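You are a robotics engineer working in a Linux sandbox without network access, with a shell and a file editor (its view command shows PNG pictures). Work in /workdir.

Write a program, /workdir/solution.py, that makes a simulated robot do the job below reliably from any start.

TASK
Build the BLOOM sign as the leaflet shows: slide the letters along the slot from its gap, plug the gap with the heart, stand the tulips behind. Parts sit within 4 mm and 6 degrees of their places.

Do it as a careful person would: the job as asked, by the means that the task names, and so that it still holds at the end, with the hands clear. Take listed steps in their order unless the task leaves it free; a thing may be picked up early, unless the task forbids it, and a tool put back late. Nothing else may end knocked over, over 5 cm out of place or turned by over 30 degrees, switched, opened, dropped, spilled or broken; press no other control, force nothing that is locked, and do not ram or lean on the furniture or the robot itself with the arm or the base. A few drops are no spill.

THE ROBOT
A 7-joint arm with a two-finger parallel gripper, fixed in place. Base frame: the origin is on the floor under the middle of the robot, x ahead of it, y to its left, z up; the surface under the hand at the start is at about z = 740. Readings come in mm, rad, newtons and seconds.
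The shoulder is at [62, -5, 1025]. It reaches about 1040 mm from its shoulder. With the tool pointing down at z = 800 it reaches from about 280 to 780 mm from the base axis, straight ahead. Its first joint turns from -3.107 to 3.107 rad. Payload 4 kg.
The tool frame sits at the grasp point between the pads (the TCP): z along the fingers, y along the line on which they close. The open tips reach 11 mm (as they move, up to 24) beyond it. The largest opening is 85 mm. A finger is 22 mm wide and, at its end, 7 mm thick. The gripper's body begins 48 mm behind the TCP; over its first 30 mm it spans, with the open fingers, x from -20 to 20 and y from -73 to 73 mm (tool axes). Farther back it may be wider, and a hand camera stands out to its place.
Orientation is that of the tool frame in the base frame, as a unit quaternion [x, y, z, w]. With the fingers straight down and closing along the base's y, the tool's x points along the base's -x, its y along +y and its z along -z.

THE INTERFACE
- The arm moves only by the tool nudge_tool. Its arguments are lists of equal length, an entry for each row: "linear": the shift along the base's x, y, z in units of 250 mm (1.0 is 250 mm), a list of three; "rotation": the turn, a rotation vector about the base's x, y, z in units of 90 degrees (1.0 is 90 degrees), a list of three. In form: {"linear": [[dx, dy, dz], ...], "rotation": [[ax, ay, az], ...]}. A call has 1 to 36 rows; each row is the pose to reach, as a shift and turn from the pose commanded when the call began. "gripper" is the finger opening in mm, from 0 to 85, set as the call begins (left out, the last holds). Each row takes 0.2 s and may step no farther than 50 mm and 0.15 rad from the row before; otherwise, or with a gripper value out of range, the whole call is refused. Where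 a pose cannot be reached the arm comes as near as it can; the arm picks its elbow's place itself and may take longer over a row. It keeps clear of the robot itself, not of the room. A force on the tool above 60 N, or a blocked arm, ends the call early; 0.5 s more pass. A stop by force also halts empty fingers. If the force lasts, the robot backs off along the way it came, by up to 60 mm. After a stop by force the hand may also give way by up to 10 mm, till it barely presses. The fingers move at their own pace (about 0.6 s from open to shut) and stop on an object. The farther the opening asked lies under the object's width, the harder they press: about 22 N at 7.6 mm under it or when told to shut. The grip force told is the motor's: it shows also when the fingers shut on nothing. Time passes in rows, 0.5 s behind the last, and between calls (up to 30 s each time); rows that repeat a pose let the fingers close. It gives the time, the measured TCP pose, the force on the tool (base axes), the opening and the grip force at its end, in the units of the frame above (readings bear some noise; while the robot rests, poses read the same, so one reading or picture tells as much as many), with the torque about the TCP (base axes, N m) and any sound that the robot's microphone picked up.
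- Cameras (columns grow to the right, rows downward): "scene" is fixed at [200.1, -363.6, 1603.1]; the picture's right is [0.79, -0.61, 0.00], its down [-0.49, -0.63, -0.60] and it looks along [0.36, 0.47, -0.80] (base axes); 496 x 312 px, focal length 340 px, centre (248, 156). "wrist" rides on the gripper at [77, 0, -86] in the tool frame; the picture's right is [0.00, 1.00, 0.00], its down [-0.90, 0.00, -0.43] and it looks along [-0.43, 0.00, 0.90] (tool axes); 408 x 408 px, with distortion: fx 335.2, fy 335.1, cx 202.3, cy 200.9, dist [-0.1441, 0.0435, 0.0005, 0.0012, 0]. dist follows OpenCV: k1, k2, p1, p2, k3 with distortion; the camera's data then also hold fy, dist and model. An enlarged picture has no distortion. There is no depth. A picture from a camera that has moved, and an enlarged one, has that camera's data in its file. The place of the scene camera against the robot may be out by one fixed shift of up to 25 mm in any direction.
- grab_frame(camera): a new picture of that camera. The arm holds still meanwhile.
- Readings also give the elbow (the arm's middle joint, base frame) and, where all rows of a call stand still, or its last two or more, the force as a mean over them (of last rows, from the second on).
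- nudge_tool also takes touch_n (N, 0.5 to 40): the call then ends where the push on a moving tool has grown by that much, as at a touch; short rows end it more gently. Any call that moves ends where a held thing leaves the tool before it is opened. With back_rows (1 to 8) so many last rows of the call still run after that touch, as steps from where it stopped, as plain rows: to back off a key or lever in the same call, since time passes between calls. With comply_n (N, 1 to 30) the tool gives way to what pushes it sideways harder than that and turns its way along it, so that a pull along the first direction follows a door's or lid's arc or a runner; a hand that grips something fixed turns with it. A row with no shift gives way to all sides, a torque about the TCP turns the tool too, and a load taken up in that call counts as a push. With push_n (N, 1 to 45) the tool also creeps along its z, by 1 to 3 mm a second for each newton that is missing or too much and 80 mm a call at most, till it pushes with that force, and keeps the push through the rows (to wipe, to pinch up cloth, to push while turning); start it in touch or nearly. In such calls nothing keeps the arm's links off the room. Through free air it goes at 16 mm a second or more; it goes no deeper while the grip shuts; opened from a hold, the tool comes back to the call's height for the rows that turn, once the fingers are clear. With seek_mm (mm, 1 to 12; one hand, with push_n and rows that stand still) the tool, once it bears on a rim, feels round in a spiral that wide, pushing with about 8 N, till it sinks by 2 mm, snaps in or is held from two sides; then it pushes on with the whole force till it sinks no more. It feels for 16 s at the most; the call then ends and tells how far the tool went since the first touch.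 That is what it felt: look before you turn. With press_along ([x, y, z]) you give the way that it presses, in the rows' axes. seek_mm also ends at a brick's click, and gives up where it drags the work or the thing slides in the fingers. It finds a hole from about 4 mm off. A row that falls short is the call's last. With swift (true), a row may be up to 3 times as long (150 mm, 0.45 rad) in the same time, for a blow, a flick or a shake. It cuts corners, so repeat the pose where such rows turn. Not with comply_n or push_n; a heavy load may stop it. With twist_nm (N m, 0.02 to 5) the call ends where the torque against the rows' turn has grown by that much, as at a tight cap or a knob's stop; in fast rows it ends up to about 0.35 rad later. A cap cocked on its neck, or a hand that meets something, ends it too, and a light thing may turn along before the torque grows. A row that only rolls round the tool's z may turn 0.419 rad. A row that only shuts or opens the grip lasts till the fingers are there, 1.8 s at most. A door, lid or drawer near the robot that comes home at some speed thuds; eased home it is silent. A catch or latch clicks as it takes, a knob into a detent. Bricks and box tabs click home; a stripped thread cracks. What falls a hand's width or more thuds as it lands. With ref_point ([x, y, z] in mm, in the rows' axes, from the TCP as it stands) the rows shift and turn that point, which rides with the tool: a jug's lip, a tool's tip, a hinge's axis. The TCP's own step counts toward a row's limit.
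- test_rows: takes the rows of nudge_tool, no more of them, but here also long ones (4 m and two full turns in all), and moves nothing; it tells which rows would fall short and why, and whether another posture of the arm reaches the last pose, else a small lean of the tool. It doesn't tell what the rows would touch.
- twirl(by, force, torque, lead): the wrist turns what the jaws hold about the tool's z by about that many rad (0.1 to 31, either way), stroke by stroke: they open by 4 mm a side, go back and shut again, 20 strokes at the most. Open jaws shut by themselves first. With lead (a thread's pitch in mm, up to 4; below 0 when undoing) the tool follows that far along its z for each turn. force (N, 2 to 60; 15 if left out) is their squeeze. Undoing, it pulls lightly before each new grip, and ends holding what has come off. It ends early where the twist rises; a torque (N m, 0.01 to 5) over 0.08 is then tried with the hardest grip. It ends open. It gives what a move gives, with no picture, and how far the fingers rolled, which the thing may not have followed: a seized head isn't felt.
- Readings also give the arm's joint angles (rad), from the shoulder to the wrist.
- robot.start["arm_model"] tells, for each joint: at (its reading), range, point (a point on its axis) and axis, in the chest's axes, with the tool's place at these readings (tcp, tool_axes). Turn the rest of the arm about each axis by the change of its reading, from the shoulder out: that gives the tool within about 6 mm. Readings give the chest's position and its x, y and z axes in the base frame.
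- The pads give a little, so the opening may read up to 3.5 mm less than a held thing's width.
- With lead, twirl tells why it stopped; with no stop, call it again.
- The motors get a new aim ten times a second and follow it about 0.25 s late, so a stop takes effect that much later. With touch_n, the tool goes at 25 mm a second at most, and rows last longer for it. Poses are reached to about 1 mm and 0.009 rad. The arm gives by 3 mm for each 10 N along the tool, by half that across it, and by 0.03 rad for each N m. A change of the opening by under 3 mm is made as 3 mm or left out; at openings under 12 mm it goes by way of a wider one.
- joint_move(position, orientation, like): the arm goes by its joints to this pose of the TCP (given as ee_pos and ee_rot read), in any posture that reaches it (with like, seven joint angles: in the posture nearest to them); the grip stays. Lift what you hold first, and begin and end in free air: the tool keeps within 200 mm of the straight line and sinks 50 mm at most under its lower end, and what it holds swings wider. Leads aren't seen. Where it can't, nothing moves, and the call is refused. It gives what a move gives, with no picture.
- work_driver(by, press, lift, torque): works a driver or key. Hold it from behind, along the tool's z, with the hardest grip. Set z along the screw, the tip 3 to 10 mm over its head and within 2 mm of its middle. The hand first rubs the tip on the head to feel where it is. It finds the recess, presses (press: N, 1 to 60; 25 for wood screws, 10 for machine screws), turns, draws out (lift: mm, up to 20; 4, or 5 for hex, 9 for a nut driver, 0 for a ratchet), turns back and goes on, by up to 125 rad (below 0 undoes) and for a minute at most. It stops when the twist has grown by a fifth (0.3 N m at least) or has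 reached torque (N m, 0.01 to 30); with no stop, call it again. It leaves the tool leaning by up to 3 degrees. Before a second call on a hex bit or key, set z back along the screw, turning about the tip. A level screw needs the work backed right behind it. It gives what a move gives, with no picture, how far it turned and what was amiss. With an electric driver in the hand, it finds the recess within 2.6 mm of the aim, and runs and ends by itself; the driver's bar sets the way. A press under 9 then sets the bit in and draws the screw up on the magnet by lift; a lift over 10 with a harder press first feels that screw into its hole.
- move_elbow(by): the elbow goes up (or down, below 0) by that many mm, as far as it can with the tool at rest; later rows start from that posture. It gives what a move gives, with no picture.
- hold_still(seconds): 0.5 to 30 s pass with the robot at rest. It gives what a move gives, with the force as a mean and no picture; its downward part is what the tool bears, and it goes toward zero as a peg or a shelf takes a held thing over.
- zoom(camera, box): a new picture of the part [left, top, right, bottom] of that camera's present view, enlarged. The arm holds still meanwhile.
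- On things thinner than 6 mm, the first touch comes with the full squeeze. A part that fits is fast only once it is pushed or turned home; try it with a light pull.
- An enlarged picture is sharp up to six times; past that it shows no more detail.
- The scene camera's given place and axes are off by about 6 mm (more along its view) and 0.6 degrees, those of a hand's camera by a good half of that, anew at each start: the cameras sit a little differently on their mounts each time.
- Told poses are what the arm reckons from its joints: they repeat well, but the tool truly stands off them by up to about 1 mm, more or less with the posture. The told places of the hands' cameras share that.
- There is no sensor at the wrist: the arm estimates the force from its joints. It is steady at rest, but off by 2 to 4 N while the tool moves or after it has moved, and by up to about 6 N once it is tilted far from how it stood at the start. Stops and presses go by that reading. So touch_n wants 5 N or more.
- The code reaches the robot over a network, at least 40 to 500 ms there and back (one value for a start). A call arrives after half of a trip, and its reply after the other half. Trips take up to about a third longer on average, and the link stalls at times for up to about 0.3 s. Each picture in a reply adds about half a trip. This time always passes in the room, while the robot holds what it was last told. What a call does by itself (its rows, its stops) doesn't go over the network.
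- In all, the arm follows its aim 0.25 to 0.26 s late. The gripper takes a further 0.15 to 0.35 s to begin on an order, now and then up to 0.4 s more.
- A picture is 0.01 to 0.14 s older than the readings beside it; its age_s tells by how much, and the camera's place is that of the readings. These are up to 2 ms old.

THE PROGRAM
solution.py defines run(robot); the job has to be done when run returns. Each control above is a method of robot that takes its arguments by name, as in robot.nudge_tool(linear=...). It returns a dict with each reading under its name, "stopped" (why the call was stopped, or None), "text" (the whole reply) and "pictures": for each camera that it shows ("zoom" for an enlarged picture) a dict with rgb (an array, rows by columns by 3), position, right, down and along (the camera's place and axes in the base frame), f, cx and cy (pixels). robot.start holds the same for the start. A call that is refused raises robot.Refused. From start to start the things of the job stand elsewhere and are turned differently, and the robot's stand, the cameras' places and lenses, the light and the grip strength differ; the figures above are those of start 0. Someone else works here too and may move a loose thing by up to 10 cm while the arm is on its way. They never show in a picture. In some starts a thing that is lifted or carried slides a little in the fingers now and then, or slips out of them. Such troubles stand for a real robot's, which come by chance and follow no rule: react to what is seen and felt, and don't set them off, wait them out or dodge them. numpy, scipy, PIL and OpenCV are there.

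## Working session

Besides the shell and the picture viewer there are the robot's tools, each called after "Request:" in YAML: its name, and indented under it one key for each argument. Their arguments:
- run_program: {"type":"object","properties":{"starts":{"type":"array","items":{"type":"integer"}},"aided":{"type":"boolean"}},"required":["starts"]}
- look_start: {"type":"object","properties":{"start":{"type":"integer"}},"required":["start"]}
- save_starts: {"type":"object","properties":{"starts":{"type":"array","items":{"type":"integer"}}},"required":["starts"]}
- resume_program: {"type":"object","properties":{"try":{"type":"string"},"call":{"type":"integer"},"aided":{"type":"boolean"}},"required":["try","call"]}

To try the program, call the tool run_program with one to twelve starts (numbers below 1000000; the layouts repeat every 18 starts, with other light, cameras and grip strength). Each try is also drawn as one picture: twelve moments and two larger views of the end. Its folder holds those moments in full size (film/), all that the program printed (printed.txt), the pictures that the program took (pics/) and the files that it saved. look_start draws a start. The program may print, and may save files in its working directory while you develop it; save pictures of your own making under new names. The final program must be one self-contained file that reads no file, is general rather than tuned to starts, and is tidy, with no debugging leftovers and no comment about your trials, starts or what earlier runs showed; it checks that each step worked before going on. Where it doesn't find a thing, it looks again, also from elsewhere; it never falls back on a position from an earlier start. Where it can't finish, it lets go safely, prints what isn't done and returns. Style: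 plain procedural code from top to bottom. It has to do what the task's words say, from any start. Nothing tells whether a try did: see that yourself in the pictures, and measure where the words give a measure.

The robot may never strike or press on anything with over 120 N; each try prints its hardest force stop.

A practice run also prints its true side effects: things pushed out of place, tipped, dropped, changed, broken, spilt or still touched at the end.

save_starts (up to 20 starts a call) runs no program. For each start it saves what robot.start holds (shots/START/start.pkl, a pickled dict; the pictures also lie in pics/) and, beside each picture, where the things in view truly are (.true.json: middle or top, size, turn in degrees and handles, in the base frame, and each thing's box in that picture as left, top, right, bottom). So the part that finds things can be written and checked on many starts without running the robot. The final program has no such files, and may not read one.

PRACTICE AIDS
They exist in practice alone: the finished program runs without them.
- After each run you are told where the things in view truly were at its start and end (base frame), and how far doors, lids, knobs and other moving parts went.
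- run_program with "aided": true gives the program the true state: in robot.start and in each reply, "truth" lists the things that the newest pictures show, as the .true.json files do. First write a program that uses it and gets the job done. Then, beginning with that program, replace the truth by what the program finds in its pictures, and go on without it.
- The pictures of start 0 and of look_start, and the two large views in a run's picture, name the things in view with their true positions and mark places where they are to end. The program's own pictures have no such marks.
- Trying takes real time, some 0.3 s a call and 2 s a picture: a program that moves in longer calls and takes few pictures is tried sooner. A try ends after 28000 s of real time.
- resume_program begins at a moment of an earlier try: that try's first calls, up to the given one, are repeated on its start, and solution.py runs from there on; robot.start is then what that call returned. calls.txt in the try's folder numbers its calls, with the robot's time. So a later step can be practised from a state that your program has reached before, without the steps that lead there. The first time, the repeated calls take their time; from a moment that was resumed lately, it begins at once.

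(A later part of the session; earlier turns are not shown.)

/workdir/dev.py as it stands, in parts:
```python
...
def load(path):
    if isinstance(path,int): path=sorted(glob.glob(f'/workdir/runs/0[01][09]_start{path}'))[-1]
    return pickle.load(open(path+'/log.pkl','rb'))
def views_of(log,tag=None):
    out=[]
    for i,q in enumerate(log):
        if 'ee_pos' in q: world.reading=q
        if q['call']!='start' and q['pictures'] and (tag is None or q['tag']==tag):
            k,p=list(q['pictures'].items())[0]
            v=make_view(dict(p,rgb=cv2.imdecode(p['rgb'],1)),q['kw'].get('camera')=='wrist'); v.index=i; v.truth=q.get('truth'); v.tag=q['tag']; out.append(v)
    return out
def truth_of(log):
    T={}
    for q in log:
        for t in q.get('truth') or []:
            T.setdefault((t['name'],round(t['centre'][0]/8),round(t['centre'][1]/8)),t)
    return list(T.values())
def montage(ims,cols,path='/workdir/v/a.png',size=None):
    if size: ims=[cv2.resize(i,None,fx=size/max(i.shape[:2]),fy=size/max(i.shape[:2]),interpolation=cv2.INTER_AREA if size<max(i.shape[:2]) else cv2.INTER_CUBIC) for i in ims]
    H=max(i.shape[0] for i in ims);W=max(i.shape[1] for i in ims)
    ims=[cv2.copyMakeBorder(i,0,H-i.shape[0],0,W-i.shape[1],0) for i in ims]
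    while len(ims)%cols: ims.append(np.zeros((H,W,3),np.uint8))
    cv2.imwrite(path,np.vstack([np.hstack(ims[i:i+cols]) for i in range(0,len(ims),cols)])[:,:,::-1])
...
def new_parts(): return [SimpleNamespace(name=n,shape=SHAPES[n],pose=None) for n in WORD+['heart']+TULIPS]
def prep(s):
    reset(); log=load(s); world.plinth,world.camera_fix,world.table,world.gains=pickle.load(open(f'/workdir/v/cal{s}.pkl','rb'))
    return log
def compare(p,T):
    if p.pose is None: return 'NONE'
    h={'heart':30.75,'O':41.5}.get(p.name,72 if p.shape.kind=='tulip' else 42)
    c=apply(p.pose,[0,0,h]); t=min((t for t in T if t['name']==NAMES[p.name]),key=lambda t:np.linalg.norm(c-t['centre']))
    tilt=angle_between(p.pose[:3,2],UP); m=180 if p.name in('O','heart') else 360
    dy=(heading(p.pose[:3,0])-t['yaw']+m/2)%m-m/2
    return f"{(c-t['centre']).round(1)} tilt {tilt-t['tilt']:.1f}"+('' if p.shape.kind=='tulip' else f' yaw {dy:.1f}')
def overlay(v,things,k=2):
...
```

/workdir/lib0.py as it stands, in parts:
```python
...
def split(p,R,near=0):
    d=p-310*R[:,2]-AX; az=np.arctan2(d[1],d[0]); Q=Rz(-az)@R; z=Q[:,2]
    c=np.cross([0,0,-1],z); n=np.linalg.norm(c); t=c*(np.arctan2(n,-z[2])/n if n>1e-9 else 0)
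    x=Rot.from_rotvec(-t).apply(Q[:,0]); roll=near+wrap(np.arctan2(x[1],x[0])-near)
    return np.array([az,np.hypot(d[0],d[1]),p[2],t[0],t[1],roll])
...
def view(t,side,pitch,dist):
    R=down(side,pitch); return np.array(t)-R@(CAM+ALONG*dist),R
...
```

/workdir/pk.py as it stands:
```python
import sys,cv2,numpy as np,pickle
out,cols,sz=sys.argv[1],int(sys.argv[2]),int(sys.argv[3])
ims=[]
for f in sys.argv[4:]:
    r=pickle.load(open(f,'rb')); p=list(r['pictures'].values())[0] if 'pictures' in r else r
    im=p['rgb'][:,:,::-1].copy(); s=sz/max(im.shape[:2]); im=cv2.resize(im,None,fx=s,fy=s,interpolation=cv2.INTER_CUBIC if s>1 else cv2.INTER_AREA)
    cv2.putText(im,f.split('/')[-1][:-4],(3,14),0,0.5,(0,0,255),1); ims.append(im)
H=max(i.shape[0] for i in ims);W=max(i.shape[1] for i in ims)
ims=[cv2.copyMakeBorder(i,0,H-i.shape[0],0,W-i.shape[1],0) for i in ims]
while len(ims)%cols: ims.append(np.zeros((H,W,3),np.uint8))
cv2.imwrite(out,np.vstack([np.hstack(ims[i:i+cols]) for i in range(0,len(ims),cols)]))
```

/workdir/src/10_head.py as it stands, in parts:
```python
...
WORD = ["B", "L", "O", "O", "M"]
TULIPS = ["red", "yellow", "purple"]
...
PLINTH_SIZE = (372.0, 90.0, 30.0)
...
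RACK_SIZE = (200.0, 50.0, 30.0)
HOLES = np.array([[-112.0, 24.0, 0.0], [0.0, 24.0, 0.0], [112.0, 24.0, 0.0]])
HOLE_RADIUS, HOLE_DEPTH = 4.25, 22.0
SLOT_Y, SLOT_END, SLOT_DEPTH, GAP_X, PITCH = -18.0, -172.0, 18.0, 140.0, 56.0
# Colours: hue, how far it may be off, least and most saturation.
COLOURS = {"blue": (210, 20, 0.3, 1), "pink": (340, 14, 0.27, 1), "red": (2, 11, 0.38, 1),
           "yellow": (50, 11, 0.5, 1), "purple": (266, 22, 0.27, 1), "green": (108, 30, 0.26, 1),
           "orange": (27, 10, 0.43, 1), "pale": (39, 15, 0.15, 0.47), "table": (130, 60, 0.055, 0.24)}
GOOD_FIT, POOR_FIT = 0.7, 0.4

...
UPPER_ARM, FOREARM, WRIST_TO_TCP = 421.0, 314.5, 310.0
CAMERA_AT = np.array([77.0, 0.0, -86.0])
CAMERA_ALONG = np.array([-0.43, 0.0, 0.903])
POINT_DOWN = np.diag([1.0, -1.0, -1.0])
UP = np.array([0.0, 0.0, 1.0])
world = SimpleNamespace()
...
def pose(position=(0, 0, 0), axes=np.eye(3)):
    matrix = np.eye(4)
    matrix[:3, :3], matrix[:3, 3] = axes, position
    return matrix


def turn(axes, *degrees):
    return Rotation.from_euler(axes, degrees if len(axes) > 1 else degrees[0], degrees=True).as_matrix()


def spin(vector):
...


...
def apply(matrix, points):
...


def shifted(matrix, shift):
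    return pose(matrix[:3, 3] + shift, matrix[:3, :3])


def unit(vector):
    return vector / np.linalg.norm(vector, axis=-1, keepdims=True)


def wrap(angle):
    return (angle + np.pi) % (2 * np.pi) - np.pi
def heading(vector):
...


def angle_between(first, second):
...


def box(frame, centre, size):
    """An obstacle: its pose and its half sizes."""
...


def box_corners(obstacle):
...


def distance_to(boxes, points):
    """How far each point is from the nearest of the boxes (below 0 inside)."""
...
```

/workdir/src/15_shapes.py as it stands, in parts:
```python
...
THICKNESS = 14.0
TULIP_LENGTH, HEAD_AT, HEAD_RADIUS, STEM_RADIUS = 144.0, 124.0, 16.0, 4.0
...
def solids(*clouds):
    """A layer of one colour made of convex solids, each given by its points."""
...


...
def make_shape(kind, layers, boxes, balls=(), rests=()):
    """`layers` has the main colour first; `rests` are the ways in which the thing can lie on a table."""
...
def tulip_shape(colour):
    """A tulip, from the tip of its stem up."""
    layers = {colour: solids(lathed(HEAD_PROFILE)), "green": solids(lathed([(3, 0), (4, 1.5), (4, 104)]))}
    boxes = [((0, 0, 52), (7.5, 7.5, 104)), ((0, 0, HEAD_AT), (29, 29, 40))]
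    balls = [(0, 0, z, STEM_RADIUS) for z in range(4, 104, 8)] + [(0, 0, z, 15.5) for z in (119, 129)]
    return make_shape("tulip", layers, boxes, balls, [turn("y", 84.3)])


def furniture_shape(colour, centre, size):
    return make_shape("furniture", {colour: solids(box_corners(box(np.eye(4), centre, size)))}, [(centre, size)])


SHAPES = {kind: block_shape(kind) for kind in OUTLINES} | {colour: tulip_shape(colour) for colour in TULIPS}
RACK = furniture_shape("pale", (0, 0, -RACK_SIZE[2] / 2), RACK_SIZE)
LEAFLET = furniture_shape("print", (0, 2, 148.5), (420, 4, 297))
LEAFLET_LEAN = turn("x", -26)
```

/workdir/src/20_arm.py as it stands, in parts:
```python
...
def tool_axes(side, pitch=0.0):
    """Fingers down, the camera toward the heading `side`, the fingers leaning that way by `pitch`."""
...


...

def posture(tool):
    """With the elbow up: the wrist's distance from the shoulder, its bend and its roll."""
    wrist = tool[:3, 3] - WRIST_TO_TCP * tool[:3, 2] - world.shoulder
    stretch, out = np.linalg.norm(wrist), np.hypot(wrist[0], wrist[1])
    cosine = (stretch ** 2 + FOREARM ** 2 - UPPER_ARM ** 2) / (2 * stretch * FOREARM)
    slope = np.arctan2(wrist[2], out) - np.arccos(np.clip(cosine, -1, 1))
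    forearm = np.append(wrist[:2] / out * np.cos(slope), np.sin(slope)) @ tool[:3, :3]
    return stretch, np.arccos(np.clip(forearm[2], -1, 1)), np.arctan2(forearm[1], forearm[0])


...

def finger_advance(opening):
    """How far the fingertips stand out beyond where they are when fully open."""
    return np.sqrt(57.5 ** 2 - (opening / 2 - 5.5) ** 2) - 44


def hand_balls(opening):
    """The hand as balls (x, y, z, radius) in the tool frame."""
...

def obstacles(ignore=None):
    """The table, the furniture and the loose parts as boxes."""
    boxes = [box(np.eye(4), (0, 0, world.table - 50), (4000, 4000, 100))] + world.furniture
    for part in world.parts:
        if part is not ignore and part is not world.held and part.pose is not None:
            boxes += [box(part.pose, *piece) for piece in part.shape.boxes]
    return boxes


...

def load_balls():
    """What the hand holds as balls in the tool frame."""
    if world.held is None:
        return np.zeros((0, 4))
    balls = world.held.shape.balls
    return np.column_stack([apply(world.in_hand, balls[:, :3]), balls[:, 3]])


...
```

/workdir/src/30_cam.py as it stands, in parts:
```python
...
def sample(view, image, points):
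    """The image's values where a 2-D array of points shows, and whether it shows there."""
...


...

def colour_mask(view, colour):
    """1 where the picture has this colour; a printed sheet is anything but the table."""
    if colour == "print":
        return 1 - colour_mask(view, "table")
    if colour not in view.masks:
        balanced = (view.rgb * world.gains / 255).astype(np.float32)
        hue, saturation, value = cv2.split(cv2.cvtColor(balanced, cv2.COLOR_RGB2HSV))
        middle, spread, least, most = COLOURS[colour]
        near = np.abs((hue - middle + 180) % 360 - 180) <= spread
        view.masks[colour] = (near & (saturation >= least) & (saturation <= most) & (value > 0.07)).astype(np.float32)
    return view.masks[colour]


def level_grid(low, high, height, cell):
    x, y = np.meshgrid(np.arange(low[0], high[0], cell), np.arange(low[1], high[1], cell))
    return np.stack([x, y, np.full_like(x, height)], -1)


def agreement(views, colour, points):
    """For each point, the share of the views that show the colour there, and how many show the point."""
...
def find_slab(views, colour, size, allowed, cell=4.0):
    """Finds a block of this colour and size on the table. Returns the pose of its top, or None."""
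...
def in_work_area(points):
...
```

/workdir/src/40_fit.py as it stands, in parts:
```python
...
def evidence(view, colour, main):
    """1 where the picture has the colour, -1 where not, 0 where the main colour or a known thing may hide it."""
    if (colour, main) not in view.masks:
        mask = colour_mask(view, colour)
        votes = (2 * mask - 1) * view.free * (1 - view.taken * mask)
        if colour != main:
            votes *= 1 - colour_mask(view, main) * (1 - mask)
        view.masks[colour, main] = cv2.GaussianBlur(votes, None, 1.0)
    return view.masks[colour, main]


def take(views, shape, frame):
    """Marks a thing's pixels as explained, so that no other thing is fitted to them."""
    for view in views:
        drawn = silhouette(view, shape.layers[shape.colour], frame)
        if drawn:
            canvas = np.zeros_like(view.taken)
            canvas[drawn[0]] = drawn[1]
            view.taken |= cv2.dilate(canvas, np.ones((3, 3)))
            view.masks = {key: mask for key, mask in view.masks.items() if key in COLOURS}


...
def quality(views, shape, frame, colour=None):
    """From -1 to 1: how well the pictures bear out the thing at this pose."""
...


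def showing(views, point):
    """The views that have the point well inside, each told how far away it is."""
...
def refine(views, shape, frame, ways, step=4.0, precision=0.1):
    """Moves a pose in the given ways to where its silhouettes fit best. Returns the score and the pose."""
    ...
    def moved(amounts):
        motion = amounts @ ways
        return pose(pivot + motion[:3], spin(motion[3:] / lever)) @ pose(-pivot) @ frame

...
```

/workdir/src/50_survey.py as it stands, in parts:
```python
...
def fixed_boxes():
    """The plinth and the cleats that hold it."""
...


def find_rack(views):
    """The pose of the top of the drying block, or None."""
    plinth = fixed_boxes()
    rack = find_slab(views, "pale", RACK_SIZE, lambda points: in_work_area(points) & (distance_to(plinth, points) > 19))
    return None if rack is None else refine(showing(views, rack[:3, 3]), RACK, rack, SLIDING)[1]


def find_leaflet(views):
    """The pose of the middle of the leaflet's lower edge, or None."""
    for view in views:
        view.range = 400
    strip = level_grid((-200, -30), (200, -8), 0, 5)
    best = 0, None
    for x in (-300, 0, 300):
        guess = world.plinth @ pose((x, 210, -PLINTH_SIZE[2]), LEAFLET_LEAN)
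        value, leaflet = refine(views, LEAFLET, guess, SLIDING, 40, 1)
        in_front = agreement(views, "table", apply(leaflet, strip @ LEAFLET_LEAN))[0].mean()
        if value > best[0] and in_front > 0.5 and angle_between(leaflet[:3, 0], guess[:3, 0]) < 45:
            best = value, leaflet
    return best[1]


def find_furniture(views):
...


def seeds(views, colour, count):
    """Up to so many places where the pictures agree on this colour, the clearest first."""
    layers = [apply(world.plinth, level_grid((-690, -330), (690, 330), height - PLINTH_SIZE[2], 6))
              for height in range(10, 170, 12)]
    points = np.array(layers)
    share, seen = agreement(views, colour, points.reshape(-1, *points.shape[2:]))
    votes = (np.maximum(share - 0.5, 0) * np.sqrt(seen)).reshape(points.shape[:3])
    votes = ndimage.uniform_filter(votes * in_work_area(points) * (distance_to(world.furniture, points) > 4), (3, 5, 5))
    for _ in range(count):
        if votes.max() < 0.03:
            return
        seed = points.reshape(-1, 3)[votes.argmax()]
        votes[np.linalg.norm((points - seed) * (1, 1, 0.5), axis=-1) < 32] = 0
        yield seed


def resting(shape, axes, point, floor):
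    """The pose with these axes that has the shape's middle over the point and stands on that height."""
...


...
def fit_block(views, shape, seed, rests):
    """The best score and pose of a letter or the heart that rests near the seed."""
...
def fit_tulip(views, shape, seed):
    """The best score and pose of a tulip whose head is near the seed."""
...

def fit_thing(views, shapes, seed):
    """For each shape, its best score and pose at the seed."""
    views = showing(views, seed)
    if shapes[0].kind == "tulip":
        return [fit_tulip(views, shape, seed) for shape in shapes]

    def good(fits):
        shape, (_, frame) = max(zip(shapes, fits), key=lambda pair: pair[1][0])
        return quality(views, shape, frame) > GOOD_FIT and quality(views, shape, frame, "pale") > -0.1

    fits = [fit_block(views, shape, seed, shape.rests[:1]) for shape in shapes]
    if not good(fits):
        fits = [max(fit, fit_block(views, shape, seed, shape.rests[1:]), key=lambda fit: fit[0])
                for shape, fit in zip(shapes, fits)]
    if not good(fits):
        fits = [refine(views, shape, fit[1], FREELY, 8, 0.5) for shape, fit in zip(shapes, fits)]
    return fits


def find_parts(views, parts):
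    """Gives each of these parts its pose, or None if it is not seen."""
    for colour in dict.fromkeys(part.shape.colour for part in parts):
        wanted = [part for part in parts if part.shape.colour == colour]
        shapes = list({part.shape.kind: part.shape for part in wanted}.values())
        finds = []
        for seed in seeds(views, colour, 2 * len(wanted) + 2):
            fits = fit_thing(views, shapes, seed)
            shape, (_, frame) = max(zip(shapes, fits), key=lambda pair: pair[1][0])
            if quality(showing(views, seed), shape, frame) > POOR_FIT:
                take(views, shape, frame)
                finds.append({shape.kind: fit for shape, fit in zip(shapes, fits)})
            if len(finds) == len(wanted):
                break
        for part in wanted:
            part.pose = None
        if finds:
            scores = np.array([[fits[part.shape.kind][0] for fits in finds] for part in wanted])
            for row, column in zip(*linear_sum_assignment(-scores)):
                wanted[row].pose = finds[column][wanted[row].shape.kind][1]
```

View /workdir/v/a.png

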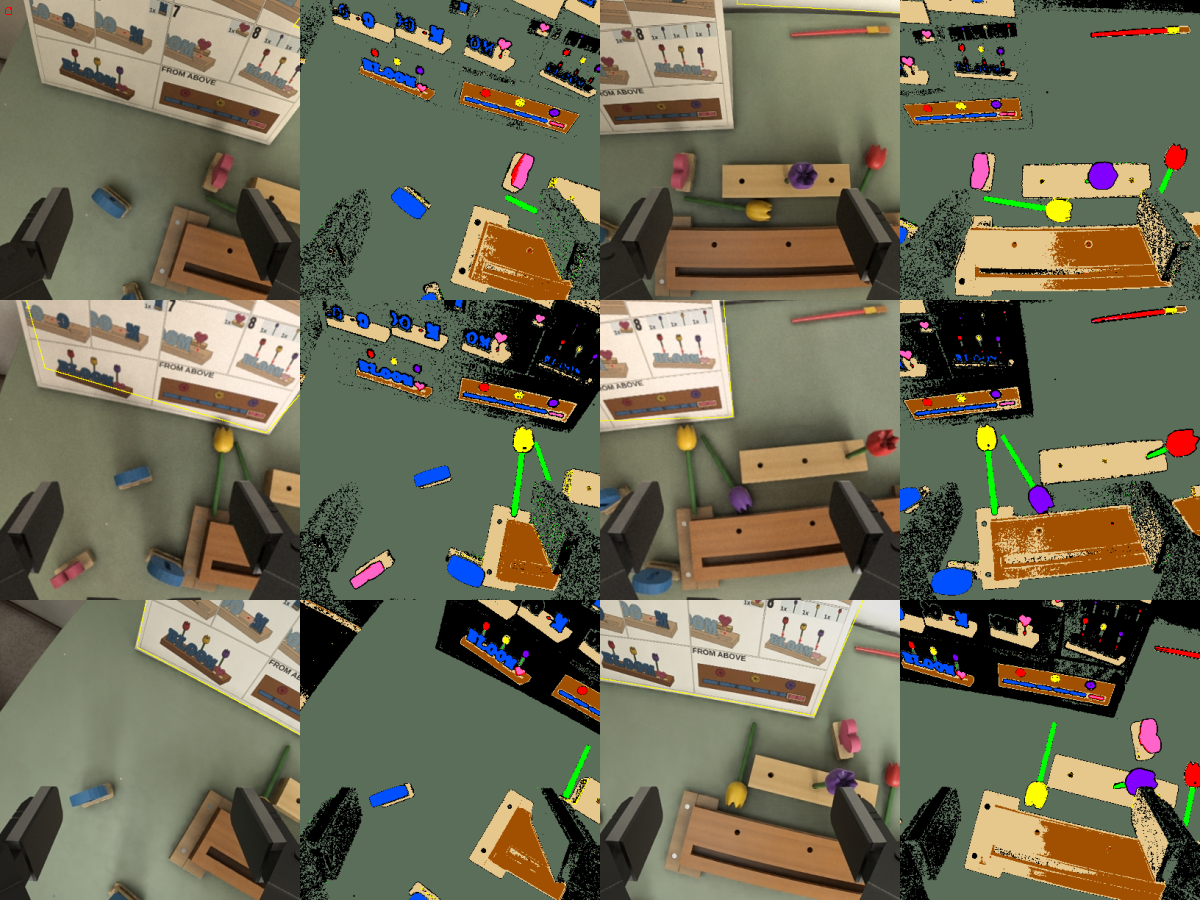

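```bash
cd /workdir && python - <<'E'
s=open('src/10_head.py').read()
s=s.replace('"pink": (340, 14, 0.27, 1)','"pink": (343, 17, 0.27, 1)').replace('"orange": (27, 10, 0.43, 1)','"orange": (26, 9, 0.35, 1)').replace('"yellow": (50, 11, 0.5, 1)','"yellow": (52, 12, 0.46, 1)')
s=s.replace("GOOD_FIT, POOR_FIT = 0.7, 0.4","GOOD_FIT, POOR_FIT = 0.6, 0.35")
open('src/10_head.py','w').write(s)
s=open('src/30_cam.py').read()
old=s[s.index('def colour_mask'):s.index('def level_grid')]
new='''def print_mask(view):
    """1 where lines lie as close together as on a printed sheet."""
    brightness = np.log(cv2.GaussianBlur(view.rgb.mean(2), None, 1.5) + 20)
    lines = (np.hypot(*np.gradient(brightness)) > 0.015).astype(np.uint8) & view.free
    return cv2.morphologyEx(lines, cv2.MORPH_CLOSE, cv2.getStructuringElement(cv2.MORPH_ELLIPSE, (35, 35)))


def hue_mask(view, middle, spread, least, most):
    balanced = (view.rgb * world.gains / 255).astype(np.float32)
    hue, saturation, value = cv2.split(cv2.cvtColor(balanced, cv2.COLOR_RGB2HSV))
    near = np.abs((hue - middle + 180) % 360 - 180) <= spread
    return near & (saturation >= least) & (saturation <= most) & (value > 0.07)


def colour_mask(view, colour):
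    """1 where the picture has this colour."""
    if colour not in view.masks:
        mask = print_mask(view) if colour == "print" else hue_mask(view, *COLOURS[colour])
        view.masks[colour] = mask.astype(np.float32)
    return view.masks[colour]


'''
s=s.replace(old,new)
open('src/30_cam.py','w').write(s)
s=open('src/50_survey.py').read()
old=s[s.index('def fit_thing'):s.index('def find_parts')]
new='''def clearly_better(fit, other):
    return other if other[0] > fit[0] + 0.12 * abs(fit[0]) else fit


def fit_thing(views, shapes, seed):
    """For each shape, its best score and pose at the seed. The plainest way of standing there is preferred."""
    views = showing(views, seed)
    if shapes[0].kind == "tulip":
        return [fit_tulip(views, shape, seed) for shape in shapes]

    def good(fits):
        shape, (_, frame) = max(zip(shapes, fits), key=lambda pair: pair[1][0])
        return quality(views, shape, frame) > GOOD_FIT and quality(views, shape, frame, "pale") > -0.4

    fits = [fit_block(views, shape, seed, shape.rests[:1]) for shape in shapes]
    if not good(fits):
        fits = [clearly_better(fit, fit_block(views, shape, seed, shape.rests[1:])) for shape, fit in zip(shapes, fits)]
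    if not good(fits):
        fits = [clearly_better(fit, refine(views, shape, fit[1], FREELY, 8, 0.5)) for shape, fit in zip(shapes, fits)]
    return fits


'''
s=s.replace(old,new)
s=s.replace('''        finds = []
''','''        finds, sure = [], 0
''').replace('''            if quality(showing(views, seed), shape, frame) > POOR_FIT:
''','''            merit = quality(showing(views, seed), shape, frame)
            sure += merit > GOOD_FIT
            if merit > POOR_FIT:
''').replace("if len(finds) == len(wanted):","if sure == len(wanted):")
open('src/50_survey.py','w').write(s)
E
cat > t8.py <<'E'
from dev import *
import re
for s in map(int,sys.argv[1:]):
    log=prep(s); V=views_of(log,'survey'); T=truth_of(log); t=time.time()
    P=find_slab(V,'orange',PLINTH_SIZE,in_work_area); out=[str((P-world.plinth)[:2,3].round())]
    find_furniture(V)
    for (f,h),n in zip(world.furniture[3:],['drying block','sign leaflet']):
        x=[x for x in T if x['name']==n][0]; out.append(f"{n[:6]} {(f[:3,3]+(n[0]=='s')*24*world.plinth[:3,1]-x['centre'])[:2].round()} {heading(f[:3,0])-x['yaw']:.1f}")
    world.parts=new_parts(); find_parts(V,world.parts); V=views_of(log,'survey'); Q=[]
    for p in world.parts:
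        c=compare(p,T); x=np.abs([float(a) for a in re.findall(r'-?\d+\.\d*',c)] or [99])
        q=[round(float(quality(showing(V,apply(p.pose,p.shape.middle)),p.shape,p.pose,c)),2) for c in p.shape.layers] if p.pose is not None else [0,0]
        if x.max()>3.5 or q[0]<0.6: out.append(f'| {p.name} {c} {q}')
    print(s,*out,round(time.time()-t,1),flush=True)
    pickle.dump((world.furniture,[p.pose for p in world.parts]),open(f'v/parts{s}.pkl','wb'))
E
export OMP_NUM_THREADS=1; (python t8.py 0 1 2 3 4 5 6 7 8 > v/o1.txt & python t8.py 9 10 11 12 13 14 15 16 17 > v/o2.txt; wait); cat v/o1.txt v/o2.txt
```

```text
0 [ 1. -0.] drying [2. 1.] -0.2 sign l [-115. -142.] -33.4 | purple [-14.7  -0.6  47.8] tilt 12.8 [0.54, -0.0] 22.6
1 [-0. -1.] drying [1. 1.] -0.2 sign l [-25.  14.] -5.6 | yellow [ 1.7 -0.6 -0.4] tilt 1.9 [0.56, 0.73] 23.3
2 [-1. -4.] drying [-1. -0.] 0.0 sign l [-14. -24.] -0.2 | purple [ 5.4  0.3 -1.2] tilt 3.9 [0.73, 0.0] 18.9
3 [2. 1.] drying [ 0. -0.] -0.4 sign l [-14.   7.] -0.7 | purple [ 2.4 -4.  -1.8] tilt 1.8 [0.78, -0.02] 20.8
4 [ 1. -1.] drying [1. 1.] 0.3 sign l [-21. -25.] -4.6 51.9
5 [ 2. -3.] drying [ 0. -1.] -0.2 sign l [ -67. -191.] -18.7 30.0
6 [ 1. -0.] drying [-0. -1.] 0.0 sign l [-81.  46.] -9.2 23.5
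7 [ 1. -0.] drying [1. 0.] 0.0 sign l [-11. -10.] 0.2 54.3
8 [ 2. -3.] drying [ 1. -1.] 0.3 sign l [-15.  -6.] 0.9 22.3
9 [ 2. -1.] drying [0. 1.] 0.0 sign l [-14.  -2.] -0.2 24.1
10 [ 0. -1.] drying [1. 2.] -0.1 sign l [-20.  -2.] -0.3 25.3
11 [-2. -1.] drying [-1.  1.] -0.3 sign l [-183.   -7.] -40.2 16.7
12 [-1. -2.] drying [-1. -0.] -0.3 sign l [-15. -11.] 0.4 26.4
13 [-1. -4.] drying [-1.  0.] -0.1 sign l [-14.  -8.] -0.4 | M [-1.3  0.5 -0. ] tilt 0.0 yaw -179.7 [0.77, 0.07] | purple [ 5.9  1.8 -1.7] tilt 4.4 [0.68, -0.07] 26.3
14 [-1. -0.] drying [-0.  1.] 0.2 sign l [-31. -23.] -8.6 23.6
15 [-2.  1.] drying [-0. -0.] -0.1 sign l [-14. -12.] -0.3 | red [ 1.7 -1.1  2.2] tilt 7.2 [0.66, 0.57] 25.4
16 [ 2. -3.] drying [-0. -2.] 0.1 sign l [-17. -13.] -1.8 28.4
17 [-2. -4.] drying [-0.  0.] -0.6 sign l [-17.   3.] 0.3 20.1
```

```bash
cd /workdir && python - <<'E'
s=open('src/30_cam.py').read()
old=s[s.index('def print_mask'):s.index('def level_grid')]
new='''def colour_mask(view, colour):
    """1 where the picture has this colour."""
    if colour not in view.masks:
        balanced = (view.rgb * world.gains / 255).astype(np.float32)
        hue, saturation, value = cv2.split(cv2.cvtColor(balanced, cv2.COLOR_RGB2HSV))
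        middle, spread, least, most = COLOURS[colour]
        near = np.abs((hue - middle + 180) % 360 - 180) <= spread
        view.masks[colour] = (near & (saturation >= least) & (saturation <= most) & (value > 0.07)).astype(np.float32)
    return view.masks[colour]


'''
s=s.replace(old,new)
open('src/30_cam.py','w').write(s)
s=open('src/50_survey.py').read()
old=s[s.index('def find_leaflet'):s.index('def seeds')]
new='''def find_leaflet(views, cell=3.0):
    """The leaflet as a box, or None. Its lower edge is a long step from dark to bright behind the plinth."""
    points = apply(world.plinth, level_grid((-750, 110), (750, 350), -PLINTH_SIZE[2], cell))
    steps = seen = 0
    for view in views:
        brightness = np.log(view.rgb.mean(2, dtype=np.float32) + 20)
        (behind, shown), (ahead, also) = (sample(view, brightness, points + y * world.plinth[:3, 1]) for y in (3, -6))
        steps, seen = steps + np.clip(behind - ahead, -0.2, 0.2) * (shown & also), seen + (shown & also)
    steps = (steps / np.maximum(seen, 1)).astype(np.float32)
    width, _, height = LEAFLET_SIZE
    reach, best = int(width / 2 / cell), (0.07, None)
    for yaw in range(-40, 41):
        end = np.rint(reach * turn("z", yaw)[:2, 0]).astype(int)
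        line = cv2.line(np.zeros((2 * reach + 1,) * 2, np.float32), reach - end, reach + end, 1)
        match = cv2.filter2D(steps, -1, line / line.sum(), borderType=cv2.BORDER_CONSTANT)
        if match.max() > best[0]:
            axes = world.plinth[:3, :3] @ turn("ZX", yaw, -LEAFLET_LEAN)
            best = match.max(), box(pose(points.reshape(-1, 3)[match.argmax()], axes), (0, 0, height / 2), LEAFLET_SIZE)
    return best[1]


def find_furniture(views):
    world.furniture = fixed_boxes() + [found for found in (find_rack(views), find_leaflet(views)) if found]


'''
s=s.replace(old,new)
old=s[s.index('def find_rack'):s.index('def find_leaflet')]
new='''def find_rack(views):
    """The drying block as a box, or None."""
    plinth = fixed_boxes()
    rack = find_slab(views, "pale", RACK_SIZE, lambda points: in_work_area(points) & (distance_to(plinth, points) > 19))
    if rack is None:
        return None
    return box(refine(showing(views, rack[:3, 3]), RACK, rack, SLIDING)[1], *RACK.boxes[0])


'''
s=s.replace(old,new)
open('src/50_survey.py','w').write(s)
s=open('src/15_shapes.py').read()
old=s[s.index('LEAFLET = '):]
s=s.replace(old,'\n\n')
old=s[s.index('def furniture_shape'):s.index('SHAPES =')]
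s=s.replace(old,'''def rack_shape():
    block = (0, 0, -RACK_SIZE[2] / 2), RACK_SIZE
    return make_shape("rack", {"pale": solids(box_corners(box(np.eye(4), *block)))}, [block])


''').replace('RACK = furniture_shape("pale", (0, 0, -RACK_SIZE[2] / 2), RACK_SIZE)','RACK = rack_shape()')
open('src/15_shapes.py','w').write(s)
s=open('src/10_head.py').read()
s=s.replace('HOLES =','LEAFLET_SIZE, LEAFLET_LEAN = (430.0, 4.0, 300.0), 26.0\nHOLES =',1)
open('src/10_head.py','w').write(s)
E
cat > t12.py <<'E'
from dev import *
for s in range(18):
    log=prep(s); V=views_of(log,'survey'); f=find_leaflet(V)[0]; x=[x for x in truth_of(log) if x['name']=='sign leaflet'][0]
    print(s,((f[:3,3]-x['centre'])@turn('z',x['yaw']))[:2].round(),round(heading(f[:3,0])-x['yaw'],1),end='; ')
log=prep(0); V=views_of(log,'survey'); find_furniture(V); sh=SHAPES['purple']; print()
for seed in seeds(V,'purple',3):
    W=showing(V,seed); f=fit_tulip(W,sh,seed); print(seed,len(W),f[0],apply(f[1],sh.middle),quality(W,sh,f[1]))
    if seed[0]<760: montage([overlay(v,[(sh,f[1])],1) for v in W],4,size=300)
E
python t12.py
```

```text
0 [  3. -26.] 0.0; 1 [ -2. -25.] 0.9; 2 [ -1. -28.] -0.0; 3 [ -2. -26.] -0.0; 4 [ -3. -25.] -0.0; 5 [ -5. -25.] -0.0; 6 [ -0. -25.] 0.0; 7 [  5. -26.] 0.0; 8 [ -6. -26.] -0.1; 9 [ -2. -28.] 0.0; 10 [ -3. -27.] 0.0; 11 [ -1. -30.] 0.0; 12 [ -5. -29.] 0.0; 13 [ -2. -27.] -1.0; 14 [ -4. -26.] -1.0; 15 [ -4. -26.] -1.0; 16 [  3. -28.] -0.0; 17 [  4. -28.] 1.0; 
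[710.9   52.16 870.26] 3 1532.1291715958394 [711.93  51.23 872.35] 0.7502228490503657
[680.9   52.15 906.26] 3 453.275029617127 [683.6   50.56 914.64] 0.5395669062023971
[734.9   40.16 834.26] 3 1980.333897220982 [711.86  51.36 872.46] 0.7537957303654058
```

View /workdir/v/a.png

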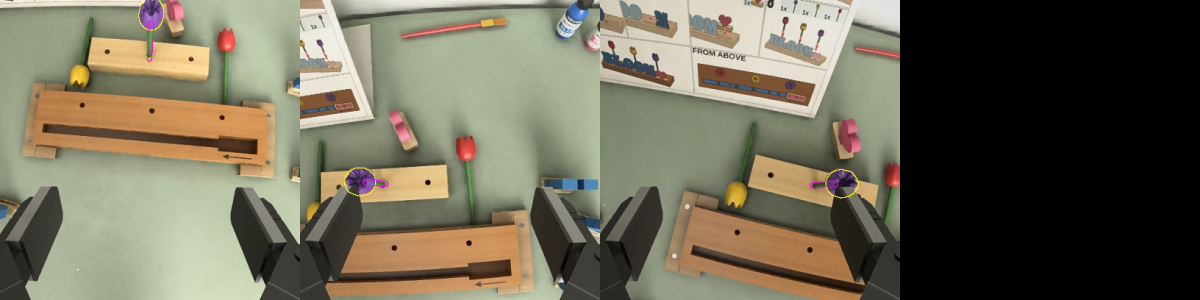

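```bash
cd /workdir && python - <<'E'
s=open('src/40_fit.py').read()
s=s.replace("view.taken |= cv2.dilate(canvas, np.ones((3, 3)))","view.taken |= cv2.dilate(canvas, np.ones((3, 3))) & (colour_mask(view, shape.colour) > 0)")
s=s.replace("(1 - view.taken * mask)","(1 - view.taken)")
open('src/40_fit.py','w').write(s)
s=open('src/20_arm.py').read()
old=s[s.index('def posture'):s.index('def finger_advance')]
new='''def posture(tools):
    """With the elbow up: the wrist's distance from the shoulder, its bend and its roll."""
    wrist = tools[..., :3, 3] - WRIST_TO_TCP * tools[..., :3, 2] - world.shoulder
    x, y, z = np.moveaxis(wrist, -1, 0)
    stretch, out = np.linalg.norm(wrist, axis=-1), np.hypot(x, y)
    cosine = (stretch ** 2 + FOREARM ** 2 - UPPER_ARM ** 2) / (2 * stretch * FOREARM)
    slope = np.arctan2(z, out) - np.arccos(np.clip(cosine, -1, 1))
    forearm = np.stack([x / out * np.cos(slope), y / out * np.cos(slope), np.sin(slope)], -1)
    x, y, z = np.moveaxis(np.einsum("...i,...ij->...j", forearm, tools[..., :3, :3]), -1, 0)
    return stretch, np.arccos(np.clip(z, -1, 1)), np.arctan2(y, x)


def reachable(tools):
    stretch, bend, roll = posture(tools)
    return (stretch > 290) & (stretch < 718) & (bend > 0.35) & (bend < 1.92) & (np.abs(roll) < 2.85)


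'''
s=s.replace(old,new)
old=s[s.index('def obstacles'):s.index('def load_balls')]
new='''def things(ignore=None):
    """The furniture and the loose parts as boxes."""
    boxes = list(world.furniture)
    for part in world.parts:
        if part is not ignore and part is not world.held and part.pose is not None:
            boxes += [box(part.pose, *piece) for piece in part.shape.boxes]
    return boxes


def obstacles():
    return things() + [box(np.eye(4), (0, 0, world.table - 50), (4000, 4000, 100))]


def ball_centres(tools, balls):
    tools = np.asarray(tools)
    return balls[:, :3] @ tools[:, :3, :3].transpose(0, 2, 1) + tools[:, None, :3, 3]


def clearance(tools, balls, boxes):
    """For each tool pose, the least distance between the balls and the boxes."""
    return (distance_to(boxes, ball_centres(tools, balls)) - balls[:, 3]).min(1)


'''
s=s.replace(old,new)
open('src/20_arm.py','w').write(s)
s=open('src/10_head.py').read()
s=s.replace('''def shifted(matrix, shift):
    return pose(matrix[:3, 3] + shift, matrix[:3, :3])
''','''def shifted(matrix, shift):
    matrix = matrix.copy()
    matrix[..., :3, 3] += shift
    return matrix


def turned_about(point, axes):
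    return pose(point, axes) @ pose(-np.asarray(point))
''')
open('src/10_head.py','w').write(s)
s=open('src/15_shapes.py').read()
s=s.replace('[turn("y", 84.3)]','[turn("y", -84.3)]')
open('src/15_shapes.py','w').write(s)
s=open('src/40_fit.py').read()
s=s.replace("return pose(pivot + motion[:3], spin(motion[3:] / lever)) @ pose(-pivot) @ frame","return shifted(turned_about(pivot, spin(motion[3:] / lever)) @ frame, motion[:3])")
open('src/40_fit.py','w').write(s)
E
cat > src/60_plan.py <<'E'
# ---------------------------------------------------------------- choosing grips

def make_grip(point, axes, depth, width, spare, cost, final=False):
    """A grip in the part's frame, with the fingertips `depth` beyond the point. `final` ones suit the plinth."""
    tips = FINGERTIP + finger_advance(width)
    return SimpleNamespace(tool=pose(point + axes[:, 2] * (depth - tips), axes), point=np.array(point, float),
                           width=width, opening=min(width + 2 * spare, 85), cost=cost, final=final)


def block_grips(shape):
    """By the faces, or by the ends of the foot, which serves to stand a fallen one up."""
    grips = []
    point = np.array([-8.0 if shape.kind == "L" else 0.0, 0, 42 if shape.kind == "heart" else 50])
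    for side in (0, 180):
        for tilt in (0, 12, -12, 24, -24, 36, -36, 50, -50, 70, -70, 90, -90):
            axes = turn("YZ", tilt, side) @ POINT_DOWN
            grips += [make_grip(point, axes, 16, THICKNESS, spare, abs(tilt) / 8 + (12 - spare) / 3, abs(tilt) < 40)
                      for spare in (12, 7)]
        for tilt in (40, -40, 50, -50, 70, -70, 94, -94, 135, -135, 180):
            axes = turn("XZ", tilt, side + 90) @ POINT_DOWN
            grips += [make_grip(np.array([0, 0, 12.0]), axes, depth, shape.length, 7, 6 - depth / 2)
                      for depth in (2, 7)]
    return grips


def tulip_grips():
    """By the head with the stem in view of the camera, or across it to lay it elsewhere."""
    head = np.array([0, 0, HEAD_AT])
    grips = [make_grip(head, tool_axes(0, -tilt), depth, 31, spare, abs(tilt - 24) / 10 + (15 - depth) / 6
                       + (9 - spare) / 3, True) for tilt in (16, 24, 31, 38) for depth in (15, 7) for spare in (9, 5)]
    for side in (0, 180):
        for tilt in (60, 72, 84, 96, 108):
            axes, cost = tool_axes(0, -tilt) @ turn("z", side), abs(tilt - 84) / 12
            grips += [make_grip(head, axes, 9, 31, spare, cost + (9 - spare) / 3) for spare in (8, 4)]
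            for height in (82, 68, 54, 40, 26):
                grips += [make_grip(np.array([0, 0, height]), axes, 1 + height / 14, 8, spare,
                                    cost + (82 - height) / 16 + (9 - spare) / 3) for spare in (9, 5)]
    return grips


def grips_of(shape):
    return tulip_grips() if shape.kind == "tulip" else block_grips(shape)


def upturned(frame):
    """A tulip's pose, rolled about its stem so that its x points as far up as it can."""
    side = unit(np.cross(frame[:3, 2], UP + (1e-6, 0, 0)))
    return pose(frame[:3, 3], np.column_stack([np.cross(side, frame[:3, 2]), side, frame[:3, 2]]))


def rolls(frame, step=10):
    return np.array([frame @ pose(axes=turn("z", roll)) for roll in range(0, 360, step)])


def effort(tools, grip, boxes):
    """How awkward it is to grip or let go at each of these tool poses; infinite where it can't be done."""
    cost = np.full(len(tools), np.inf)
    backed = tools @ pose((0, 0, -HOVER))
    able = np.flatnonzero((tools[:, 2, 2] < -0.55) & reachable(tools) & reachable(backed)
                          & reachable(shifted(tools, 30 * UP)))
    shut, spread = hand_balls(grip.width), hand_balls(grip.opening)
    able = able[(ball_centres(tools[able], shut)[..., 2] - shut[:, 3]).min(1) > world.table + 1.5]
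    if len(able):
        tools = tools[able]
        boxes = [b for b in boxes if distance_to([b], tools[:, :3, 3]).min() < 330]
        sweep = [(tools @ pose((0, 0, -back)), spread) for back in (0, 20, 50)]
        sweep += [(shifted(tools, rise * UP), shut) for rise in (0, 35)]
        free = np.min([clearance(poses, balls + np.outer(balls[:, 3] > 5, (0, 0, 0, 2)), boxes)
                       for poses, balls in sweep], axis=0)
        stretch, _, roll = posture(tools)
        strain = np.maximum(stretch - 690, 0) / 20 + np.maximum(np.abs(roll) - 2.2, 0) * 2 + 2 * (1 + tools[:, 2, 2])
        cost[able] = np.where(free > 0.5, 0.1 * np.maximum(10 - free, 0) ** 2 + strain, np.inf)
    return cost


def in_sight(eyes, target, boxes):
    """Whether the straight lines from the eyes to the target pass all the boxes."""
    lines = target + (eyes[:, None] - target) * np.linspace(0.15, 1, 30)[:, None]
    return distance_to(boxes, lines).min(1) > 4


def cheapest(tools, costs):
    return costs.min(), tools[costs.argmin()]


def pick_up_option(part, grip, boxes):
    """The cost and the tool pose for taking a part with this grip."""
    if part.shape.kind == "tulip":
        tools = rolls(upturned(part.pose)) @ grip.tool
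        return cheapest(tools, effort(tools, grip, boxes) + grip.cost + 12 * np.abs(tools[:, 2, 1]))
    leans = np.array([0, 5, -5, 10, -10, 15, -15] if grip.final else [0])
    tools = np.array([part.pose @ turned_about(grip.point, turn("x", lean)) @ grip.tool for lean in leans])
    return cheapest(tools, effort(tools, grip, boxes) + grip.cost + np.abs(leans) / 2)


def put_in_option(part, home, grip, boxes):
    """The cost and the tool pose for putting a part into the plinth with this grip."""
    if not grip.final:
        return np.inf, None
    if part.shape.kind == "tulip":
        tools = rolls(world.plinth @ home, 5) @ grip.tool
        eyes = tools[:, :3, :3] @ CAMERA_AT + tools[:, :3, 3] + HOLE_DEPTH * UP
        seen = in_sight(eyes, apply(world.plinth @ home, HOLE_DEPTH * UP), boxes)
        return cheapest(tools, effort(tools, grip, boxes) + np.where(seen, 0, np.inf))
    facings = rolls(pose(), 180 if part.name in ("O", "heart") else 360)
    at_gap, at_end = (world.plinth @ frame @ facings @ grip.tool for frame in (GAP, home))
    return cheapest(at_gap, np.maximum(effort(at_gap, grip, boxes), effort(at_end, grip, boxes)))


def parking_places(shape, boxes):
    """Poses on the bare table before the plinth where the part may be set down for a new grip."""
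    disc = np.array([[turn("z", angle)[0] * radius for angle in range(0, 360, 30)] for radius in (20, 50, 75)])
    spots = [apply(world.plinth, (x, y, -PLINTH_SIZE[2])) for y in (-125, -165) for x in range(-280, 281, 70)]
    spots = [spot for spot in spots if agreement(world.overview, "table", spot + disc)[0].mean() > 0.6]
    spots.sort(key=lambda spot: np.linalg.norm(spot - world.plinth[:3, 3]) - 3 * min(distance_to(boxes, spot), 110))
    frames = []
    for spot in spots[:5]:
        for axes in (turn("z", yaw) @ rest for rest in shape.rests[:3] for yaw in range(0, 360, 30)):
            middle = axes @ (shape.middle - shape.points.mean(0))
            frames.append(resting(shape, axes, spot + middle, world.table))
    return np.array([frame for frame in frames if clearance([frame], shape.balls, boxes)[0] > 18]).reshape(-1, 4, 4)


def plan(part, home):
    """The first move of the cheapest way to the part's home, straight or by way of new grips on the table."""
    boxes, grips = things(part), grips_of(part.shape)
    take_costs, takes = zip(*[pick_up_option(part, grip, boxes) for grip in grips])
    put_costs, puts = zip(*[put_in_option(part, home, grip, boxes) for grip in grips])
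    grip_costs, onward = np.array([grip.cost for grip in grips]), np.array(put_costs)
    i = np.argmin(onward + take_costs)
    best = SimpleNamespace(cost=onward[i] + take_costs[i], grip=grips[i], take=takes[i], put=puts[i], parks=False)
    places = parking_places(part.shape, boxes) if best.cost > REGRIP_COST else []
    if len(places):
        table = np.array([effort(places @ grip.tool, grip, boxes) for grip in grips])
        for _ in range(2):
            via = table + (table + (onward + grip_costs)[:, None]).min(0) + REGRIP_COST
            onward = via.min(1)
            i = np.argmin(onward + take_costs)
            if onward[i] + take_costs[i] < best.cost:
                best = SimpleNamespace(cost=onward[i] + take_costs[i], grip=grips[i], take=takes[i],
                                       put=places[via[i].argmin()] @ grips[i].tool, parks=True)
    return best


E
python - <<'E'
s=open('/workdir/src/10_head.py').read()
s=s.replace('''CAMERA_AT =''','''FINGERTIP, HOVER, REGRIP_COST = 11.0, 80.0, 8.0
CAMERA_AT =''',1)
open('/workdir/src/10_head.py','w').write(s)
s=open('/workdir/src/15_shapes.py').read()
s=s.rstrip()+'''

# Where the parts belong, in the plinth's frame.
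GAP = pose((GAP_X, SLOT_Y, -SLOT_DEPTH))
HOMES = [(name, pose((SLOT_END + PITCH * (i + 0.5), SLOT_Y, -SLOT_DEPTH))) for i, name in enumerate(WORD)]
HOMES += [("heart", GAP)] + [(name, pose(hole - HOLE_DEPTH * UP)) for name, hole in zip(TULIPS, HOLES)]


'''
open('/workdir/src/15_shapes.py','w').write(s)
E
cat > t13.py <<'E'
from dev import *
def d(p):
    g=p.grip
    if not np.isfinite(p.cost): return 'X'
    return f"{p.cost:.0f}{'P' if p.parks else ''}"+(f"(w{g.width:.0f}/{g.opening:.0f} s{g.point[2]:.0f} t{angle_between(p.take[:3,2],-UP):.0f})" if p.cost>5 else '')
for s in map(int,sys.argv[1:]):
    log=prep(s); world.overview=views_of(log,'survey'); world.parts=new_parts(); t=time.time()
    world.furniture,poses=pickle.load(open(f'v/parts{s}.pkl','rb'))
    for p,f in zip(world.parts,poses): p.pose=f
    out=['early']+[p.name[0]+d(plan(p,h)) for p,(n,h) in zip(world.parts[6:],HOMES[6:])]+['|']
    for p,(n,h) in zip(world.parts[:6],HOMES): out.append(p.name[0]+d(plan(p,h))); p.pose=world.plinth@h
    left=[6,7,8]; out.append('|')
    while left:
        P={k:plan(world.parts[k],HOMES[k][1]) for k in left}; k=min(left,key=lambda k:P[k].cost); left.remove(k)
        out.append(world.parts[k].name[0]+d(P[k])); world.parts[k].pose=world.plinth@HOMES[k][1]
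    print(s,*out,round(time.time()-t),'s',flush=True)
E
export OMP_NUM_THREADS=1; (python t8.py 0 1 2 3 4 5 6 7 8 > v/o1.txt & python t8.py 9 10 11 12 13 14 15 16 17 > v/o2.txt; wait); cat v/o1.txt v/o2.txt | grep '|' | cut -d'|' -f2-;  (python t13.py 0 1 2 3 4 5 6 7 8 > v/o1.txt & python t13.py 9 10 11 12 13 14 15 16 17 > v/o2.txt; wait); cat v/o1.txt v/o2.txt
```

```text
 yellow [ 2.2 -1.  -1.3] tilt 2.1 [0.56, 0.73] 26.1
 purple [ 5.4  0.3 -1.2] tilt 3.9 [0.73, 0.0] 19.2
 purple [ 2.4 -4.  -1.8] tilt 1.8 [0.78, -0.02] 22.2
 M [-1.3  0.5 -0. ] tilt 0.0 yaw -179.7 [0.77, 0.07] | purple [ 5.9  1.8 -1.7] tilt 4.4 [0.68, -0.07] 19.6
 red [ 1.7 -1.1  2.2] tilt 7.2 [0.66, 0.57] 23.8
0 early r12P(w8/26 s82 t2) y23P(w31/47 s124 t16) p0 | B0 L3 O0 O0 M0 h5 | p0 r12P(w8/26 s82 t2) yX 28 s
1 early r0 y13P(w8/26 s82 t4) p14P(w8/26 s54 t0) | B0 L3 O0 O0 M6(w14/38 s50 t10) h1 | r0 y13P(w8/26 s82 t4) p14P(w8/26 s54 t0) 29 s
2 early r12P(w8/26 s82 t3) y0 p1 | B2 L3 O0 O0 M0 h1 | y0 p1 r12P(w8/26 s82 t3) 29 s
3 early r0 y12P(w8/26 s82 t1) p1 | B2 L3 O0 O0 M8(w14/38 s50 t15) h1 | r0 p1 y12P(w8/26 s82 t1) 29 s
4 early r12P(w8/26 s82 t0) y0 p0 | B0 L3 O5(w14/38 s50 t10) O2 M1 h6(w14/38 s42 t24) | p0 y0 r12P(w8/26 s82 t0) 25 s
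5 early r0 y14P(w31/47 s124 t11) p0 | B0 L3 O2 O0 M1 h9(w14/38 s42 t15) | r0 p0 y14P(w31/47 s124 t11) 28 s
6 early r13P(w8/26 s82 t12) y0 p0 | B0 L3 O2 O0 M9(w14/38 s50 t26) h1 | p0 y0 r13P(w8/26 s82 t12) 30 s
7 early r15P(w31/47 s124 t10) y17P(w8/26 s26 t0) p0 | B0 L3 O0 O2 M2 h9(w14/28 s42 t5) | p0 r3 y17P(w8/26 s26 t0) 35 s
8 early r12P(w8/26 s82 t1) y0 p0 | B0 L3 O0 O0 M0 h1 | p0 y0 r12P(w8/26 s82 t1) 25 s
9 early r14P(w8/26 s82 t4) y15P(w31/47 s124 t1) p0 | B0 L3 O0 O0 M4 h1 | p0 r13P(w8/26 s82 t4) y16P(w8/26 s26 t1) 36 s
10 early r0 y0 p0 | B2 L3 O0 O0 M3 h1 | p0 y0 r0 15 s
11 early r0 y16P(w8/26 s26 t3) p0 | B0 L3 O0 O0 M1 h4 | p0 r0 y17P(w31/47 s124 t9) 25 s
12 early r15P(w8/26 s82 t10) y1 p0 | B5(w14/38 s50 t13) L3 O0 O0 M4 h1 | p0 y0 r15P(w8/26 s82 t10) 28 s
13 early r12P(w8/26 s82 t1) y0 p1 | B0 L3 O0 O0 M0 h6(w14/38 s42 t10) | y0 p1 r12P(w8/26 s82 t1) 25 s
14 early r8(w31/49 s124 t46) y0 p0 | B6(w14/38 s50 t24) L4 O0 O0 M0 h1 | p0 y0 r12P(w8/26 s82 t0) 27 s
15 early r14P(w8/26 s82 t5) y15P(w8/26 s40 t0) p0 | B0 L3 O0 O0 M2 h1 | p0 y15P(w8/26 s40 t0) r16P(w8/26 s82 t5) 38 s
16 early r13P(w8/26 s68 t0) y14P(w31/47 s124 t13) p0 | B0 L3 O0 O0 M4 h3 | p0 r13P(w8/26 s68 t0) y14P(w31/47 s124 t13) 36 s
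17 early r0 y0 p0 | B0 L3 O0 O0 M3 h1 | y0 p0 r0 15 s
```

```bash
cd /workdir && ls runs/006_start10/*.pkl | xargs -n1 basename | tr '\n' ' '; cd runs/006_start10; python ../../pk.py ../../v/a.png 4 360 w03_b.pkl w10_l.pkl w17_o.pkl w31_m.pkl w38_*.pkl w39_*.pkl w46*.pkl zz_red.pkl
```

```text
w01_b.pkl w02_b.pkl w03_b.pkl w04_b.pkl w05_b.pkl w06_b.pkl w07_b.pkl w08_l.pkl w09_l.pkl w10_l.pkl w11_l.pkl w12_l.pkl w13_l.pkl w14_l.pkl w15_o.pkl w16_o.pkl w17_o.pkl w18_o.pkl w19_o.pkl w20_o.pkl w21_o.pkl w22_o.pkl w23_o.pkl w24_o.pkl w25_o.pkl w26_o.pkl w27_o.pkl w28_o.pkl w29_m.pkl w30_m.pkl w31_m.pkl w32_m.pkl w33_m.pkl w34_m.pkl w35_m.pkl w36_block.pkl w37_block.pkl w38_block.pkl w39_block.pkl w40_block.pkl w41_block.pkl w42_tulip.pkl w43_tulip.pkl w44_tulip.pkl w45_tulip.pkl w46_tulip.pkl w47_tulip.pkl w48_tulip.pkl w49_tulip.pkl w50_tulip.pkl w51_tulip.pkl w52_tulip.pkl w53_tulip.pkl w54_tulip.pkl w55_tulip.pkl w56_tulip.pkl w57_tulip.pkl w58_tulip.pkl w59_tulip.pkl w60_tulip.pkl w61_tulip.pkl w62_tulip.pkl z_pur.pkl z_red.pkl z_yel.pkl zz_pur.pkl zz_red.pkl zz_yel.pkl 
```

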